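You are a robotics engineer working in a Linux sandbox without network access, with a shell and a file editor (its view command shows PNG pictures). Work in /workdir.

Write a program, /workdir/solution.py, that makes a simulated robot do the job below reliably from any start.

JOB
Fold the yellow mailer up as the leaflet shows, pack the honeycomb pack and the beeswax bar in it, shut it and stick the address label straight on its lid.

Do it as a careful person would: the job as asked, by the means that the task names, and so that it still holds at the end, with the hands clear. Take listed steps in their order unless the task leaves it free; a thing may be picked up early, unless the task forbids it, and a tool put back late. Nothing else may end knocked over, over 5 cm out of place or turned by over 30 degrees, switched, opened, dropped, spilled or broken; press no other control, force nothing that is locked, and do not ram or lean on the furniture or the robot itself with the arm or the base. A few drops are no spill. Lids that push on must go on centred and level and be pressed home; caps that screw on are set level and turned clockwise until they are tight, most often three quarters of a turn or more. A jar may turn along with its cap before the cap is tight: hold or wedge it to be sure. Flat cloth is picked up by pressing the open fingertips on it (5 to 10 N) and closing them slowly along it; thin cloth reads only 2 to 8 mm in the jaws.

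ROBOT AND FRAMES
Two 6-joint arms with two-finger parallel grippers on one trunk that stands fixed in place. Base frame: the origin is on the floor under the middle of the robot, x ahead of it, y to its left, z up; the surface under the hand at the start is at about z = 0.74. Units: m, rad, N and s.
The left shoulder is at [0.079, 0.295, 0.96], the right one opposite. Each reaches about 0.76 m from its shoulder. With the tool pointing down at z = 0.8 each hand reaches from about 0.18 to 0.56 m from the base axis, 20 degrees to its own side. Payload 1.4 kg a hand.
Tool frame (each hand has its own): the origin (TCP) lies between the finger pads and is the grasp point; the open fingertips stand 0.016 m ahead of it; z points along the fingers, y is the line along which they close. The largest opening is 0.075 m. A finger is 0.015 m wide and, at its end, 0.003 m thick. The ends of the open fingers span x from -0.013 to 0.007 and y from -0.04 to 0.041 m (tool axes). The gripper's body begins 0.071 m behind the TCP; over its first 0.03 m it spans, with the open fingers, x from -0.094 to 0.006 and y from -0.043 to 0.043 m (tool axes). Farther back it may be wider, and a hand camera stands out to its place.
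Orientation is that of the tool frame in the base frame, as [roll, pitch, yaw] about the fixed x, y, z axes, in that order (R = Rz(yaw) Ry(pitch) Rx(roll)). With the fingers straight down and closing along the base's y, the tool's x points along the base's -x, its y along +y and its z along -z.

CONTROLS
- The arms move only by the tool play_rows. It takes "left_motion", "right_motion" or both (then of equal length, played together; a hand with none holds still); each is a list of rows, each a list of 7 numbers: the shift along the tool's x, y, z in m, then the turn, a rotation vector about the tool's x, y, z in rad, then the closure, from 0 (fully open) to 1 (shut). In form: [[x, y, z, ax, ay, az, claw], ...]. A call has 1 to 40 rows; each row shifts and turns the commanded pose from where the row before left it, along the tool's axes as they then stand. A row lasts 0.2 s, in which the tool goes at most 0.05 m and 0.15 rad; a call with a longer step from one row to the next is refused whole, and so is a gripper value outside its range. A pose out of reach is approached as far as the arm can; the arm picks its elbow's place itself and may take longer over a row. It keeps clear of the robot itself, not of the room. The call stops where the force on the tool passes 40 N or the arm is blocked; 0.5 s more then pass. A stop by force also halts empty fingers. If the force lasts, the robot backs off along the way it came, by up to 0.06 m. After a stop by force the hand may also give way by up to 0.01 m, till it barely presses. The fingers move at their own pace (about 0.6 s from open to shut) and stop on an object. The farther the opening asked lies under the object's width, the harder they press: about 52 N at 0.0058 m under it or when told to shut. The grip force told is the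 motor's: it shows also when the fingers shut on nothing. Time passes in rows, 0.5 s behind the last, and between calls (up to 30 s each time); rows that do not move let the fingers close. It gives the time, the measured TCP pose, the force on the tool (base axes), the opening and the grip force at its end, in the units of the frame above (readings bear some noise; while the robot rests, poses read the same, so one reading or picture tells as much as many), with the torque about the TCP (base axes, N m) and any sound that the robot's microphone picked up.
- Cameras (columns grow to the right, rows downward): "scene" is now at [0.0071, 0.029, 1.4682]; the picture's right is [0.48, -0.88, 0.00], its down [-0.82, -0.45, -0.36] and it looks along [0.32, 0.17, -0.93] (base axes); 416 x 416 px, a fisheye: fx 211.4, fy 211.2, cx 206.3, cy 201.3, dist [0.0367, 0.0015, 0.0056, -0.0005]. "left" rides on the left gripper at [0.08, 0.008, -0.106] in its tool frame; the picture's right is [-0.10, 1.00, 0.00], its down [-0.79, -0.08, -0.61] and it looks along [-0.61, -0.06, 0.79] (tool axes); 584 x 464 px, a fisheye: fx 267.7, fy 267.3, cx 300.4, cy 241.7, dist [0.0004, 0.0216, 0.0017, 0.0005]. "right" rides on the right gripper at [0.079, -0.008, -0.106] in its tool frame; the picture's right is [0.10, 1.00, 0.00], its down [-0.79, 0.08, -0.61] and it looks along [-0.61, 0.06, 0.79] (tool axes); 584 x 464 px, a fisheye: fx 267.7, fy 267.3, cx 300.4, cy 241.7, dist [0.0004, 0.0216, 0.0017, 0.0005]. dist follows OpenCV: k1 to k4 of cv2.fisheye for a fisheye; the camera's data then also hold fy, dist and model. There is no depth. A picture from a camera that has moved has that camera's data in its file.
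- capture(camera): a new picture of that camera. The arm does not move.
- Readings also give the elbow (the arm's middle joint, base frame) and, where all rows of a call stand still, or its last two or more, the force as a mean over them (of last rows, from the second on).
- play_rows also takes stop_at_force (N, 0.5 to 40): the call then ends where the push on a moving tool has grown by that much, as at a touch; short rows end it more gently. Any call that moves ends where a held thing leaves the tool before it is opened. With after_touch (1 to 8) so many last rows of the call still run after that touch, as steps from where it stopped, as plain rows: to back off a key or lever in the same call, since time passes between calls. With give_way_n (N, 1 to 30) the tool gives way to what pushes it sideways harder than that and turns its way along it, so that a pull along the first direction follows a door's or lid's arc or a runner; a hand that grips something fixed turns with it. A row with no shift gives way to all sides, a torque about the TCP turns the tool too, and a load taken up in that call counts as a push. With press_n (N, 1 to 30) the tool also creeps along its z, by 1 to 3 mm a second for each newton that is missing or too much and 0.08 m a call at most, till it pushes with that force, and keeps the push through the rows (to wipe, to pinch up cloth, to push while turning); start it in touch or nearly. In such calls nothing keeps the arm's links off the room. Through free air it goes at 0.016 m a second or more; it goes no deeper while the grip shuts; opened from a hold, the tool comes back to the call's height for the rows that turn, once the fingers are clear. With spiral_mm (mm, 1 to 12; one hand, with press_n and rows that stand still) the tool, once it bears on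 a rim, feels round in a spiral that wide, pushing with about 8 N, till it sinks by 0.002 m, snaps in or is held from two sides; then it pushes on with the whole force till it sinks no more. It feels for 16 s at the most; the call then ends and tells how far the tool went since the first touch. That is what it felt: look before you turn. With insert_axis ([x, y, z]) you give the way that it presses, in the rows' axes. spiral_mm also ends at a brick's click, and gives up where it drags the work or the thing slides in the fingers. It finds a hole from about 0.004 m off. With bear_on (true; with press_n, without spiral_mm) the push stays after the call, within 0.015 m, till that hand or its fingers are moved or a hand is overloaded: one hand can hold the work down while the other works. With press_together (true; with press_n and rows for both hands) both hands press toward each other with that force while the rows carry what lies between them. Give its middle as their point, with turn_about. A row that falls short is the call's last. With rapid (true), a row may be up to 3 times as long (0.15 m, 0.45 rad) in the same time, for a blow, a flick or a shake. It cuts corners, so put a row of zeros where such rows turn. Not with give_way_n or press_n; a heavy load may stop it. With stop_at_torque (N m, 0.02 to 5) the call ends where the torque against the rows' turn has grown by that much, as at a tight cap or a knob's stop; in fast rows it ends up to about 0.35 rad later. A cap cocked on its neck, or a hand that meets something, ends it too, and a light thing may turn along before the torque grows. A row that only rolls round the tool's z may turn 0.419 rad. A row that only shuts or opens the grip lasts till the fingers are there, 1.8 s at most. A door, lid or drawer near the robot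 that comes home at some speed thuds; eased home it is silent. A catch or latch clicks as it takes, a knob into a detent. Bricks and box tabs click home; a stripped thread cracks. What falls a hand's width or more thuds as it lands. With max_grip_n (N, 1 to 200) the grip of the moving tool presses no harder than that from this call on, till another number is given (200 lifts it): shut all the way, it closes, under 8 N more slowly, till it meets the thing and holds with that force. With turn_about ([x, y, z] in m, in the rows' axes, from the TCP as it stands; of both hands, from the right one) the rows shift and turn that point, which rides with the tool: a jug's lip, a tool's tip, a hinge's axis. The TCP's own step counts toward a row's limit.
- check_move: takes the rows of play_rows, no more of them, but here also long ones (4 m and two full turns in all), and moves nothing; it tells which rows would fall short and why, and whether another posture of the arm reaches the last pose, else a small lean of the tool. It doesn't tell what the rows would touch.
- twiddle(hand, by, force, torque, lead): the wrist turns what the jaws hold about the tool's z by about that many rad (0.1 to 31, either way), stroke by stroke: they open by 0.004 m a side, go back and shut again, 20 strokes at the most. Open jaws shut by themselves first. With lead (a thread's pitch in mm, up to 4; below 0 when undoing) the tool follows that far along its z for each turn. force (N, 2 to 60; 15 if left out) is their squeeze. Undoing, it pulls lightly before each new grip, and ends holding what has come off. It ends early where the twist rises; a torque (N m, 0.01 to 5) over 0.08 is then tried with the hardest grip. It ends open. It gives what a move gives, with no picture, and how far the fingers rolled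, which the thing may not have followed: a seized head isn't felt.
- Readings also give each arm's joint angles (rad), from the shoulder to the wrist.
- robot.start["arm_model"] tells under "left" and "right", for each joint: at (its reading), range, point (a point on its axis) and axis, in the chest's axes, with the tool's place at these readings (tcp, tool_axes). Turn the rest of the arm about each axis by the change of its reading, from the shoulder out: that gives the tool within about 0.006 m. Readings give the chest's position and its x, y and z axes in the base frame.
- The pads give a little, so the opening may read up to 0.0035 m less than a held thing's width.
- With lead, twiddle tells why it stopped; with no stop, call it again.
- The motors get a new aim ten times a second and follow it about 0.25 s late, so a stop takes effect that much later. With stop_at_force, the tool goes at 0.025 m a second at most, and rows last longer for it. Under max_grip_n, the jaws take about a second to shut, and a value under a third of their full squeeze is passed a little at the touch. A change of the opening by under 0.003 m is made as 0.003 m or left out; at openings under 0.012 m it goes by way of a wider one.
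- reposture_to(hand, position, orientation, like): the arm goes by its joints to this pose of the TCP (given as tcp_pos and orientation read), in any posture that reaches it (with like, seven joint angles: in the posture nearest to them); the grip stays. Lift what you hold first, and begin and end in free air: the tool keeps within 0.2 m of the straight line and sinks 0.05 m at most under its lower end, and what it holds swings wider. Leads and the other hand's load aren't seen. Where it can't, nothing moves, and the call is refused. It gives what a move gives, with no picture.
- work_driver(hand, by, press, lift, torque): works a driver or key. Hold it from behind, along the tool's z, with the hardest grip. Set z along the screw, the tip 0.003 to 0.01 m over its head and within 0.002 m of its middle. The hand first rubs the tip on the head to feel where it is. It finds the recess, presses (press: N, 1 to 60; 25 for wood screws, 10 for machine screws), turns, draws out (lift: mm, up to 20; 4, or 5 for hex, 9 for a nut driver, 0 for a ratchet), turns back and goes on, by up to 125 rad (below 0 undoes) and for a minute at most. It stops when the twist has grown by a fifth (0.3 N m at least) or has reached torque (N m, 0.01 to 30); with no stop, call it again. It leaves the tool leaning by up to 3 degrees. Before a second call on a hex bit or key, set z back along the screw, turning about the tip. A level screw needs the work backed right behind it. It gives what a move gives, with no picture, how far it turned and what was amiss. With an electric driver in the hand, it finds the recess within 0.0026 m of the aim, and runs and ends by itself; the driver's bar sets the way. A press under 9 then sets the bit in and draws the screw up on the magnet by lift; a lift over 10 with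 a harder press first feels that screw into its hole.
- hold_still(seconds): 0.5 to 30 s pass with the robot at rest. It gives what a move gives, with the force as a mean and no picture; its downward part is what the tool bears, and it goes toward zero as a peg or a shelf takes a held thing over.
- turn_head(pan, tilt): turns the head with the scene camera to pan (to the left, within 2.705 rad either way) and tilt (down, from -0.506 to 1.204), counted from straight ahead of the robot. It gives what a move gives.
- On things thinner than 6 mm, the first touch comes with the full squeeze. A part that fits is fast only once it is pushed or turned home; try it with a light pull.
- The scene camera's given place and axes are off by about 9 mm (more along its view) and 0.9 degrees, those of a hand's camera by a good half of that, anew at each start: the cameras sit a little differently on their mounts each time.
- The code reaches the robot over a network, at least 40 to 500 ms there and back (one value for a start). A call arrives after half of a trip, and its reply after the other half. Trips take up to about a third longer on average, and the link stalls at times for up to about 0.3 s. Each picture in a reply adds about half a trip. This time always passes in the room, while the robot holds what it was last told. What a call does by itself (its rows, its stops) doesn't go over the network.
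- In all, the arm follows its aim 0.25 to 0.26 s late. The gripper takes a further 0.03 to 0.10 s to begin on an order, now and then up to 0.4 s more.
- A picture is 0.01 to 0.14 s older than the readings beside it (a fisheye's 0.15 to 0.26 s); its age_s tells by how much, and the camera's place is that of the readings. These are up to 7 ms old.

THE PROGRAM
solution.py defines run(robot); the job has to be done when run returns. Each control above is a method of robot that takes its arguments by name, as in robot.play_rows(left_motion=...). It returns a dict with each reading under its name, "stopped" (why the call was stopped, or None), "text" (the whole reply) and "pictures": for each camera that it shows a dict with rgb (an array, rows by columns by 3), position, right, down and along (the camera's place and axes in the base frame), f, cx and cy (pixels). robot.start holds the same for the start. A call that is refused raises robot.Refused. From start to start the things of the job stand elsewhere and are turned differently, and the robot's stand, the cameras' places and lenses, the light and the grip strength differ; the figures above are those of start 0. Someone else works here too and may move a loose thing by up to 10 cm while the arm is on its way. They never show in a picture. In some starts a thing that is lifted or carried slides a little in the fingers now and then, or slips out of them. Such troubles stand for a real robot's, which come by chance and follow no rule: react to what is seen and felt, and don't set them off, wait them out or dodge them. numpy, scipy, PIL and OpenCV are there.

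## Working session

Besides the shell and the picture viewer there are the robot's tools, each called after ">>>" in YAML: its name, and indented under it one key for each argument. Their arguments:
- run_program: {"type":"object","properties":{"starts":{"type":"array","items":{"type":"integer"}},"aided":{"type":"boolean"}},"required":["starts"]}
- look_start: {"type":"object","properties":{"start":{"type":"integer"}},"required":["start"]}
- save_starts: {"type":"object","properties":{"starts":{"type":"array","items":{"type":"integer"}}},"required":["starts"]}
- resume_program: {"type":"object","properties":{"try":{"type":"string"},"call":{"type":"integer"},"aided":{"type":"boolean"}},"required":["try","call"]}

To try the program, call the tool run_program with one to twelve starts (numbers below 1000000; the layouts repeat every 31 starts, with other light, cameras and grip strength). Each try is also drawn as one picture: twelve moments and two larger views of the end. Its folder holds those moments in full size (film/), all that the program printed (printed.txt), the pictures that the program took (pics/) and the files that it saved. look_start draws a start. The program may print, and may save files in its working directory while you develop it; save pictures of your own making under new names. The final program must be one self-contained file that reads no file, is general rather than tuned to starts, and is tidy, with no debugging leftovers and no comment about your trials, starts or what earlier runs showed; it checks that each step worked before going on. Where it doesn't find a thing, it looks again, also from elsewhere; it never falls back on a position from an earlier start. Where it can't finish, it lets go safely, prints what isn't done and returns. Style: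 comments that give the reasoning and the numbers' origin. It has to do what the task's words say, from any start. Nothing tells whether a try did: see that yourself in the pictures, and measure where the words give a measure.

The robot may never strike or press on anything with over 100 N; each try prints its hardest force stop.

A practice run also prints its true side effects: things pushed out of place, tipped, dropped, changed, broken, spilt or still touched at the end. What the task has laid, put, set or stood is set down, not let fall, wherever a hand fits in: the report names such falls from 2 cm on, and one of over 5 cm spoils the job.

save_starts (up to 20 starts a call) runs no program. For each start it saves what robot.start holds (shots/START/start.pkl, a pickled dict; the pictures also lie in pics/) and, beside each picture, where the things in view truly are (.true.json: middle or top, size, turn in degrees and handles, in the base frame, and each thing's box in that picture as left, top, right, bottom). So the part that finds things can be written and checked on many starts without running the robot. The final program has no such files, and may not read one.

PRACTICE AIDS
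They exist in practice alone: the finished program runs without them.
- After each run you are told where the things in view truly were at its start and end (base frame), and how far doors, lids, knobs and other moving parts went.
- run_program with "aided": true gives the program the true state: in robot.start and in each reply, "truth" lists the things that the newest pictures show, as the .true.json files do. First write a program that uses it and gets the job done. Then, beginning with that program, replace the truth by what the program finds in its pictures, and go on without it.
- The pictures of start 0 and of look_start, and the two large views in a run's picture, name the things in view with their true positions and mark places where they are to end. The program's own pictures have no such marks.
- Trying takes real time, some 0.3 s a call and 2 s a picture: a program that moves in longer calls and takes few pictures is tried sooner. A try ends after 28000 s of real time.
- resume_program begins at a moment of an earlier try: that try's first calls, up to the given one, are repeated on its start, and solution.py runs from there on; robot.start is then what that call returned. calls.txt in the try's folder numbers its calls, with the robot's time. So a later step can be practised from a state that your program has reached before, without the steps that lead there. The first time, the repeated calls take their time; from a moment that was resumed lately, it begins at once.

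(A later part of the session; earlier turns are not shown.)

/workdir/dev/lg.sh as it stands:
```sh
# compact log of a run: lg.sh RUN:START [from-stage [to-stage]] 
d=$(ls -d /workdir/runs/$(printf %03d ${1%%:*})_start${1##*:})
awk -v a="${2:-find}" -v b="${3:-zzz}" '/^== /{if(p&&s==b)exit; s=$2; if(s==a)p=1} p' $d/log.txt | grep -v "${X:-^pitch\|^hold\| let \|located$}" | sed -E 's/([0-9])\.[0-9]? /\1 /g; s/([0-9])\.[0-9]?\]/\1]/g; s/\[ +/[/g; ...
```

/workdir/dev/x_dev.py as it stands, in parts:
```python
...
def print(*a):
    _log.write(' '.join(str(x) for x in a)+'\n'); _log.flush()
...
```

```bash
cd /workdir/dev; ./lg.sh 62:12 close close; ./lg.sh 62:6 bring bring | tail -22
```

```text
== close 1001 420 1313
326 touch r:[96 4 58] lag[0 -0 6] F[2 0 6] M(1,-1,-0)
327 press r:[99 2 54] lag[3 -2 -1] F[0 0 18] M(1,-1,-0)
close (-5, 25)
330 lead (29, 92) 0 l:[-6 -28 138] lag[-1 1 -1] F[1 0 4] M(1,-1,-0) lid=28 tuck=92
331 lead (38, 106) -1 l:[-7 -34 119] lag[-2 2 0] F[-1 -1 4] lid=37 tuck=104
335 soft l:[-7 -29 70] lag[-2 -1 -0] F[-0 0 3] w0 g40 M(1,-1,-0) lid=80 tuck=58 Ri=96
340 lead (49.199999999999996, 68) 0 l:[-3 -59 118] lag[1 3 0] F[0 -1 2] M(1,-1,-0) lid=50 tuck=62
341 lead (50, 80) -2 l:[-4 -59 108] lag[0 2 -0] F[3 0 1] lid=53 tuck=70
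342 lead (51, 92) -2 l:[-4 -54 101] lag[0 2 0] F[-3 -5 1] tuck=82
343 lead (52, 105) -2 l:[-5 -46 95] lag[0 3 0] F[1 -1 2] w72 g1 lid=56 tuck=98
344 lead (53, 113) -3 l:[-5 -44 90] lag[-0 1 -0] F[-2 -7 2] w72 g2 lid=58 tuck=103
345 lead (55, 117) -2 l:[-5 -42 86] lag[-0 1 -0] F[-1 -2 3] w72 g1 lid=60 tuck=109
346 lead (60, 118) -2 l:[-5 -42 78] lag[-0 1 0] F[0 -3 2] w72 g2 lid=64 tuck=112
347 lead (65, 119) -2 l:[-5 -43 70] lag[-0 1 1] F[-0 -2 2] w72 g2 lid=68
348 lead (69, 119) -2 l:[-5 -43 62] lag[-0 1 0] F[-1 -2 3] w72 g2 M(1,0,-1) lid=72 tuck=113
349 cupped l:[-5 -38 62] lag[-0 7 0] F[0 -1 3] w55 g4 M(1,2,-1) tuck=122
350 down l:[-3 9 66] lag[1 6 -0] F[-1 -0 3] w72 g1 M(1,1,-1) lid=77 tuck=100
353 home l:[-8 -3 54] lag[-3 -2 -5] F[0 0 3] M(-2,-7,-1) lid=91 tuck=89
shut? 294.95068 117.48773
 look (384,75,-91) err(0.9,1.9,0.2) found0.87 moved(-2,-7,-1) Lt90/82
356 done M(-1,-2,-0)
== bring 90 44 122
27 dragged l:[29 160 0] lag[10 -2 -2] F[-5 2 5] r:[-159 -27 1] lag[-6 -0 -1] F[4 -2 4] M(10,22,11)
 look (430,-50,22) err(1.4,-0.9,-0.2) found0.70 moved(9,23,12)
34 dragged l:[-82 191 0] lag[4 8 -2] F[-6 -3 7] r:[-22 -90 1] lag[-3 -1 -1] F[4 0 4] M(-1,22,19)
 look (411,-92,-21) err(0.4,-0.0,0.7) found0.76 moved(-1,22,19)
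41 dragged l:[-107 98 0] lag[-1 5 -2] F[2 -2 6] w0 g40 r:[34 -94 1] lag[-6 -3 -0] F[2 1 3] M(1,9,8)
 look (393,-85,-42) err(0.4,-0.5,-0.1) found0.72 moved(1,9,8)
48 dragged l:[-173 22 -1] lag[-6 3 -4] F[-0 -7 6] r:[143 -6 1] lag[-2 -5 -1] F[2 2 5] M(5,-21,14)
 look (379,-30,-76) err(-0.5,0.4,-0.1) found0.62 moved(5,-21,14)
 look (365,-28,-79) err(-0.9,-0.0,-0.0) found0.57 moved(3,-35,11)
out of reach left [542 108 743] 0.0135 [16 91 2 77 75 19]
stopped: stopped in row 10 (left hand): the force on the tool passed its limit at 41 N (the readings are from after the stop); the commanded pose is now the measured one []
stopped: stopped in row 3 (left hand): the force on the tool passed its limit at 40 N (the readings are from after the stop); the commanded pose is now the measured one []
FAILED Upset('a hand has met something in its way')
```

```bash
cd /workdir/dev; cat t_front.py | head -20; python3 t_front.py 012; for d in ../runs/06[12]*; do echo -n "${d##*runs/} "; awk '/^== /{s=$2} /heard/{n=gsub(/click/,""); printf "%s:%d ", s, n}' $d/log.txt; echo; done
```

```text
import glob,re,sys,numpy as np
for f in sorted(glob.glob('/workdir/runs/06[%s]*/log.txt'%sys.argv[1])):
    st={};stage='';tz=None
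    for l in open(f):
        if l.startswith('=='): stage=l.split()[1]
        for k,v in re.findall(r' (\w+)=(-?\d+)',l): st[k]=int(v)
        if stage=='front':
            p=re.search(r' l:\[(.*?)\] lag\[(.*?)\] F\[(.*?)\]',l)
            if p: w,lag,F=[np.array(x.split(),float) for x in p.groups()]
            if ' touch l' in l: tz=w[2]+0.2*F[2]-2.6
            if ' folded ' in l:
                M=re.search(r'M\((.*?)\)',l);a=180-np.degrees(np.arctan2(w[2]-1.3,w[1]+59));r=np.hypot(w[2]-1.3,w[1]+59)
                o=f"{f.split('/')[3][1:].replace('_start','/'):6} read {a+1.6:.0f} r{r:.0f} true {st['front']} ears {st.get('Lfe')} lag{lag[1:]} F{F[1:]} tz{tz:.1f} M{M[1] if M else ''}"
            if ' done' in l: print(o,'rest',st['front'])
60/10  read 145 r47 true 143 ears -15 lag[-1.8  5.4] F[-5.7 16.5] tz2.2 M rest 86
60/19  read 146 r44 true 142 ears -13 lag[-3.7  2.9] F[-5.3 16.5] tz0.9 M rest 86
60/2   read 147 r47 true 142 ears -12 lag[-0.9  4.3] F[-7.5 15.4] tz-0.7 M-0,1,-1 rest 85
60/27  read 148 r50 true 142 ears -12 lag[1.8 4.8] F[-4.5 16.3] tz2.1 M-3,5,-1 rest 85
60/3   read 147 r48 true 141 ears -11 lag[-0.5  4.6] F[-6.5 15. ] tz-0.6 M-1,1,-1 rest 85
60/7   read 149 r48 true 139 ears -7 lag[1.  3.9] F[-5.2 12.3] tz0.9 M-5,6,-2 rest 83
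60/8   read 148 r48 true 143 ears -16 lag[0.5 4. ] F[-5.  18.3] tz-0.6 M-1,1,-1 rest 86
61/1   read 146 r46 true 141 ears -11 lag[-1.8  4.2] F[-5.3 15.8] tz-0.3 M-3,1,-1 rest 85
61/11  read 145 r45 true 141 ears -11 lag[-3.7  3.9] F[-5.9 15.3] tz-0.2 M-1,0,-1 rest 85
61/16  read 150 r50 true 141 ears -10 lag[2.5 3.7] F[-6.5 14.5] tz1.9 M-5,6,-2 rest 84
61/2   read 147 r47 true 141 ears -12 lag[-0.7  4.5] F[-5.1 13.5] tz-0.5 M rest 85
61/22  read 148 r48 true 141 ears -10 lag[0.3 4.1] F[-6.2 15.1] tz-0.2 M-1,4,-2 rest 84
61/25  read 146 r46 true 142 ears -13 lag[-2.   4.6] F[-4.7 17.4] tz0.2 M rest 86
61/27  read 147 r47 true 142 ears -14 lag[-0.7  4.6] F[-5.3 14.4] tz1.2 M-2,2,-0 rest 85
61/30  read 148 r46 true 142 ears -13 lag[-1.3  2.7] F[-5.  16.4] tz-0.9 M-2,3,-2 rest 85
62/0   read 148 r50 true 141 ears -11 lag[2.5 5.4] F[-5.1 14.8] tz-1.3 M0,2,-1 rest 85
62/11  read 146 r46 true 139 ears -7 lag[-2.2  4.4] F[-5.8 12.6] tz-0.4 M-2,3,-3 rest 83
62/12  read 148 r46 true 142 ears -12 lag[-1.3  3. ] F[-6.9 15. ] tz-0.9 M rest 85
62/13  read 147 r48 true 142 ears -12 lag[-0.4  4.8] F[-6.1 14.9] tz0.7 M-1,2,-1 rest 85
62/14  read 148 r48 true 141 ears -11 lag[0.9 4.2] F[-4.7 13.7] tz0.0 M-0,2,-2 rest 84
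62/15  read 146 r47 true 137 ears -4 lag[-1.5  4.3] F[-3.5  9.6] tz-1.0 M0,4,-4 rest 81
62/2   read 149 r50 true 140 ears -8 lag[2.6 4.4] F[-4.4 13.6] tz-0.3 M-2,5,-4 rest 83
62/30  read 150 r51 true 140 ears -8 lag[3.8 4.3] F[-4.5 12.4] tz-1.2 M-0,5,-5 rest 83
62/4   read 148 r47 true 142 ears -12 lag[-0.8  3.6] F[-6.3 14.7] tz-0.7 M-2,2,-2 rest 86
62/5   read 149 r45 true 137 ears -4 lag[-1.2  1.6] F[-5.1 10.7] tz-0.1 M-1,5,-4 rest 82
62/9   read 148 r50 true 139 ears -8 lag[1.9 5.1] F[-4.6 11.9] tz-0.5 M-1,4,-3 rest 83
061_start1 lr:2 rr:2 
061_start11 
061_start16 lr:2 rr:2 
061_start2 
061_start22 lr:2 rr:2 
061_start25 lr:2 rr:2 
061_start27 lr:2 rr:2 
061_start30 
062_start0 lr:2 rr:2 
062_start11 lr:2 rr:2 
062_start12 lr:2 rr:2 
062_start13 lr:2 rr:2 
062_start14 rr:2 tuck:2 
062_start15 
062_start2 lr:2 rr:2 
062_start30 lr:2 rr:2 
062_start4 close:2 
062_start5 lr:2 rr:2 
062_start6 
062_start9 lr:2 rr:2 
```

```bash
cd /workdir/dev; X='^zzz' ./lg.sh 62:15 front front; ./lg.sh 62:15 lr lr | head -40;  X='^zzz' ./lg.sh 61:1 front front
```

```text
== front 313 144 339
hold [-15 -81 2] [0 -0 -0] [-1 -0 -0]
96 touch l:[-15 -81 -0] lag[-0 -0 5] F[-2 -0 8] w0 g41
97 press l:[-20 -84 -4] lag[-5 -3 -2] F[-0 -0 21] w0 g40
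 look (404,-76,-92) err(-0.1,0.3,0.1) found0.80 moved(0,-0,-0)
100 pinched r:[95 92 37] lag[1 -0 0] F[-0 1 1] w2 g58
101 tipped l:[-19 -84 -3] lag[-4 -3 -1] F[-1 -0 22] w0 g41 r:[94 30 128] lag[0 0 -0] F[-1 4 -2] w2 g58 M(0,-19,0) tilt41 front=40 Lo=2 Rbe=90 Ro=2
 look (408,-74,-93) err(-0.5,0.1,0.1) found0.92 moved(-2,3,-0)
hold [60 22 2] [0 0 -0] [-0 0 -0]
111 touch r:[56 26 1] lag[-3 4 6] F[2 -2 8] w0 g44 M(-4,4,0) front=19 Lo=0
112 press r:[60 20 -3] lag[0 -1 -2] F[-2 3 12] w0 g44 M(-4,4,0)
 look (412,-70,-92) err(-0.9,-0.2,0.1) found0.75 moved(-4,4,0)
116 raised l:[-63 -91 31] lag[-1 5 1] F[-2 -3 -3] w32 g2 M(1,1,-1) front=47
117 folded l:[-63 -20 28] lag[-1 -1 4] F[-0 -3 9] M(0,4,-4) front=137 Lfe=-4 Rfe=-4
 states [5 0 -29 -97 -129]
 look (416,-70,-96) err(-0.7,-0.5,0.1) found0.79 moved(0,4,-4) front90/81
123 done front=81 Lfe=-1 Rfe=-1
== lr 613 256 694
186 touch r:[20 0 1] lag[0 0 6] F[1 -1 12] w0 g45
187 press r:[21 0 -0] lag[1 0 -0] F[1 -1 23] w0 g44
 look (403,-75,-90) err(-0.7,0.7,0.1) found0.82 moved(1,-1,-0) front90/82
191 touch l:[-227 -5 -2] lag[-1 1 5] F[-1 -1 9]
192 pushed l:[-214 -5 -0] lag[2 1 1] F[-7 4 -0] w30 g5 r:[17 0 -0] lag[-2 0 -0] F[6 0 22] w0 g44
193 cracked l:[-195 -5 50] lag[-0 1 -2] F[-4 0 1] w30 g2 Lo=4 Lt=31 Li=16
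 look (403,-75,-90) err(-1.2,0.7,0.1) found0.91 moved(1,-1,-0) front90/82
201 pinched r:[95 93 38] lag[0 0 1] F[-0 0 1] w2 g58 M(-2,0,-0)
202 up r:[94 70 50] lag[-0 0 0] F[-0 0 8] w2 g58 M(-2,0,-0) back=28
205 pinched l:[-96 67 49] lag[-2 -2 -0] F[2 3 -0] w2 g58 Lbe=91
209 up l:[-96 41 46] lag[-2 -3 -2] F[2 2 5] w2 g58 back=57
212 pinched r:[95 45 49] lag[1 0 0] F[1 -3 0] w2 g58
216 up r:[95 23 36] lag[0 0 0] F[1 -4 12] w2 g58 M(-1,3,-1) back=87 Lbe=89
217 bear r:[93 21 34] lag[-1 -1 -1] F[2 -5 16] w2 g59 M(-1,4,-0)
 look (407,-73,-90) err(-0.5,-0.5,-0.2) found0.66 moved(-1,4,-0) front90/81
221 touch l:[-228 -14 -1] lag[0 -0 4] F[-4 -5 10] w0 g44 Rbe=91
222 under l:[-217 -13 1] lag[-5 0 -0] F[-3 -1 1] w0 g44 Lt=7
223 (178, 47) l:[-183 -12 45] lag[-5 2 -1] F[-2 -0 -1] w0 g44 r:[95 20 33] lag[-0 0 -1] F[2 -2 10] w2 g58 M(3,1,1) Lo=8 Lt=36 Li=14
224 (79, 73) l:[-78 -13 78] lag[0 1 5] F[-3 -3 3] r:[95 20 33] lag[-0 0 -1] F[2 -1 11] w2 g58 M(3,1,1) Lo=90 Lt=35 Li=8
225 (73, 15) l:[-71 -8 22] lag[1 5 7] F[-0 -0 4] w25 g1 r:[95 21 33] lag[-0 0 -1] F[2 -1 11] w2 g59 M(4,1,1) Lt=73 Li=84
226 shut l:[-92 -8 17] lag[2 5 7] F[2 0 10] w8 g58 M(4,1,1) Lt=71 Li=110
228 wiped l:[-94 -1 6] lag[0 12 2] F[1 -5 7] w9 g5 M(4,1,1)
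230 shut l:[-91 -9 10] lag[2 4 2] F[1 1 -0] w8 g58 M(4,-0,2) Lt=68 Li=112 Rbe=93
232 wiped l:[-94 -2 5] lag[0 11 1] F[0 -5 6] w9 g4 M(3,1,1)
234 shut l:[-91 -10 9] lag[2 4 1] F[6 5 -0] w8 g58 M(4,-1,3) Lt=66 Li=114
236 wiped l:[-94 -4 6] lag[-0 9 2] F[1 -5 10] w9 g10 M(3,1,1)
 states [5 -52 334 230 130 -50]
 look (404,-75,-88) err(0.3,-0.1,0.3) found0.93 moved(3,-3,2) front90/81
RETRY None {'back': 46, 'left outer': 52, 'left top': 42, 'left inner': 66}
246 pinched r:[95 57 52] lag[0 0 2] F[-0 1 1] w2 g58 back=43 Lfe=89 Lo=52 Lt=40 Li=66 Rbe=90
247 up r:[95 23 36] lag[0 0 1] F[0 -4 12] w2 g58 M(-2,6,-1) back=87
248 bear r:[92 21 35] lag[-1 -1 -0] F[2 -4 12] w2 g58 M(-2,6,-1)
 look (409,-73,-89) err(1.3,-1.0,-0.1) found0.60 moved(-2,6,-1) front90/81
250 (79, 73) l:[-76 -9 84] lag[2 4 11] F[-8 -6 15] r:[98 19 35] lag[3 -0 -0] F[3 -0 9] w2 g58 M(6,4,-1) Lo=69
251 (73, 15) l:[-68 -10 19] lag[1 2 4] F[-1 -0 2] r:[98 19 35] lag[3 -0 -0] F[3 0 10] w2 g58 M(6,4,-1) Lo=89 Lt=58 Li=99
252 shut l:[-90 -10 14] lag[0 3 4] F[2 1 5] w8 g58 M(6,4,-1) Lo=90 Lt=63 Li=117
254 wiped l:[-92 -4 4] lag[-1 9 0] F[1 -4 7] w9 g6 M(6,4,-1)
256 shut l:[-90 -10 10] lag[1 2 2] F[4 4 0] w8 g58 M(5,1,1) Rbe=92
258 wiped l:[-93 -5 5] lag[-0 7 1] F[1 -5 10] w9 g10 M(5,2,-0)
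== front 239 110 256
hold [-15 -81 2] [0 -0 -0] [-0 -0 -0]
68 touch l:[-16 -83 -1] lag[-1 -2 3] F[-5 -4 19]
69 press l:[-20 -86 -4] lag[-5 -5 -2] F[-2 -2 26]
72 pinched r:[94 91 37] lag[0 -1 -0] F[-0 1 0] w2 g50
73 tipped l:[-20 -87 -4] lag[-5 -6 -2] F[-2 -1 25] r:[93 28 127] lag[-1 -1 -2] F[-2 4 -2] w2 g50 M(-1,-20,0) tilt42 front=42 Lo=2 Ro=2
 look (404,-1,-89) err(1.0,0.1,0.4) found0.93 moved(-2,1,-0)
tight left 0.33
hold [40 22 2] [0 0 -0] [-0 -0 -0]
82 touch r:[37 22 -0] lag[-2 0 5] F[2 -3 8] M(-3,-0,-0) front=20 Lo=0
83 press r:[41 20 -4] lag[1 -1 -2] F[0 0 20] M(-3,0,-0)
87 raised l:[-62 -90 30] lag[-0 6 0] F[0 -1 -6] w32 g2 M(-3,0,-1) front=50
88 folded l:[-60 -21 28] lag[1 -1 4] F[-3 -5 15] M(-3,1,-1) front=141 Lfe=-11 Rfe=-11 Ro=0
 states [5 0 -43 -108 -138]
 look (405,1,-90) err(0.6,-0.2,0.8) found0.91 moved(-3,1,-1) Lfe0/-9 Rfe0/-9
94 done M(-1,0,-1) front=85 Lfe=-9 Rfe=-9
```

```bash
cd /workdir/dev; for r in 61:1 61:16 61:22 61:25 61:27 62:0 62:2 62:5 62:9 62:11 62:12 62:13 62:14 62:30; do echo -n "$r "; ./lg.sh $r close close | grep "lead" | tail -9 | python3 -c "
import sys,re
st={}
for l in sys.stdin:
    for k,v in re.findall(r' (lid|tuck)=(-?\d+)',l): st[k]=v
    m=re.search(r'\) (-?\d+) l:\[(.*?)\] lag\[(.*?)\]',l)
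    print(f\"{m[3].split()[1]}|{st.get('lid')},{st.get('tuck')}\",end='  ')
print()"; done; ./lg.sh 62:11 close close | head -12; grep -h "^hold" ../runs/062_start{15,5,30,12,13}/log.txt | head -0; for s in 15 5 30 12 13; do awk '/^== /{s=$2} s=="front" && /^hold/' ../runs/062_start$s/log.txt | tail -1; done
```

```text
61:1 61:16 61:22 61:25 61:27 62:0 3|47,67  5|49,78  6|50,89  6|50,101  7|53,108  6|54,111  7|60,114  7|65,114  7|69,114  
62:2 2|51,63  0|54,73  0|55,87  1|57,102  0|59,109  -0|61,112  0|65,117  0|71,117  0|74,117  
62:5 1|50,None  1|52,71  2|54,85  3|54,99  0|58,103  0|60,108  0|64,112  0|68,112  1|73,114  
62:9 1|50,None  1|52,70  0|53,82  2|55,99  0|55,104  0|58,108  0|63,111  0|67,113  1|72,113  
62:11 0|53,55  0|56,65  -1|59,79  -1|62,98  -3|64,106  -4|67,111  -5|71,111  -6|76,113  -7|80,113  
62:12 3|50,62  2|53,70  2|53,82  3|56,98  1|58,103  1|60,109  1|64,112  1|68,112  1|72,113  
62:13 0|49,None  0|51,73  -0|53,86  2|53,104  0|56,108  -0|58,112  0|62,117  1|68,119  1|71,119  
62:14 2|51,62  2|53,72  1|56,85  2|58,101  0|60,106  -1|62,109  -1|67,113  -1|72,117  -0|75,117  
62:30 1|50,62  2|51,75  2|53,87  3|55,102  2|57,107  2|58,111  2|64,114  2|68,116  3|72,116  
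== close 1059 413 1365
320 touch r:[95 4 58] lag[-0 -0 6] F[2 -0 7] w0 g42 M(-1,-3,1)
321 press r:[98 2 53] lag[2 -2 -2] F[1 0 22] w0 g42 M(-1,-3,1)
close (-5, 25)
324 lead (29, 92) 0 l:[-9 -29 141] lag[-4 1 0] F[-1 -1 4] M(-1,-3,0) back=91 lid=28 tuck=96
325 lead (38, 106) -1 l:[-10 -34 118] lag[-5 2 -0] F[0 1 3] M(-1,-3,0) lid=29 tuck=112
 >> stopped in row 5 (left hand): the held thing left the tool; the commanded pose is now the measured one
stopped: stopped in row 5 (left hand): the held thing left the tool; the commanded pose is now the measured one []
333 soft l:[-7 -28 70] lag[-2 -0 -0] F[-1 0 4] w0 g42 M(-1,-4,0) back=89 lid=82 tuck=42
338 lead (49.199999999999996, 68) 0 l:[-3 -62 119] lag[1 0 2] F[0 -1 1] M(-1,-3,0) lid=53 tuck=55
339 lead (50, 80) -0 l:[-4 -59 111] lag[0 0 2] F[-1 -3 2] M(-1,-3,0) lid=56 tuck=65
340 lead (51, 92) -0 l:[-5 -56 102] lag[-0 -1 1] F[-1 -6 1] w72 g1 M(-1,-3,0) lid=59 tuck=79
hold [60.  22.   2.6] [ 0.5  0.4 -0.8] [-0.9  0.2 -0.4]
hold [60.  22.   2.6] [ 0.5  0.4 -0.8] [-0.9  0.2 -0.4]
hold [60.  22.   2.6] [ 0.5  0.4 -0.8] [-0.9  0.2 -0.4]
hold [40.  22.   2.6] [ 0.   0.8 -0.6] [-0.7 -0.5 -0.6]
hold [40.  22.   2.6] [ 0.   0.8 -0.6] [-0.7 -0.5 -0.6]Traceback (most recent call last):
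  File "<string>", line 7, in <module>
    print(f"{m[3].split()[1]}|{st.get('lid')},{st.get('tuck')}",end='  ')
             ~^^^
TypeError: 'NoneType' object is not subscriptable
Traceback (most recent call last):
  File "<string>", line 7, in <module>
    print(f"{m[3].split()[1]}|{st.get('lid')},{st.get('tuck')}",end='  ')
             ~^^^
TypeError: 'NoneType' object is not subscriptable
Traceback (most recent call last):
  File "<string>", line 7, in <module>
    print(f"{m[3].split()[1]}|{st.get('lid')},{st.get('tuck')}",end='  ')
             ~^^^
TypeError: 'NoneType' object is not subscriptable
Traceback (most recent call last):
  File "<string>", line 7, in <module>
    print(f"{m[3].split()[1]}|{st.get('lid')},{st.get('tuck')}",end='  ')
             ~^^^
TypeError: 'NoneType' object is not subscriptable
Traceback (most recent call last):
  File "<string>", line 7, in <module>
    print(f"{m[3].split()[1]}|{st.get('lid')},{st.get('tuck')}",end='  ')
             ~^^^
TypeError: 'NoneType' object is not subscriptable
```

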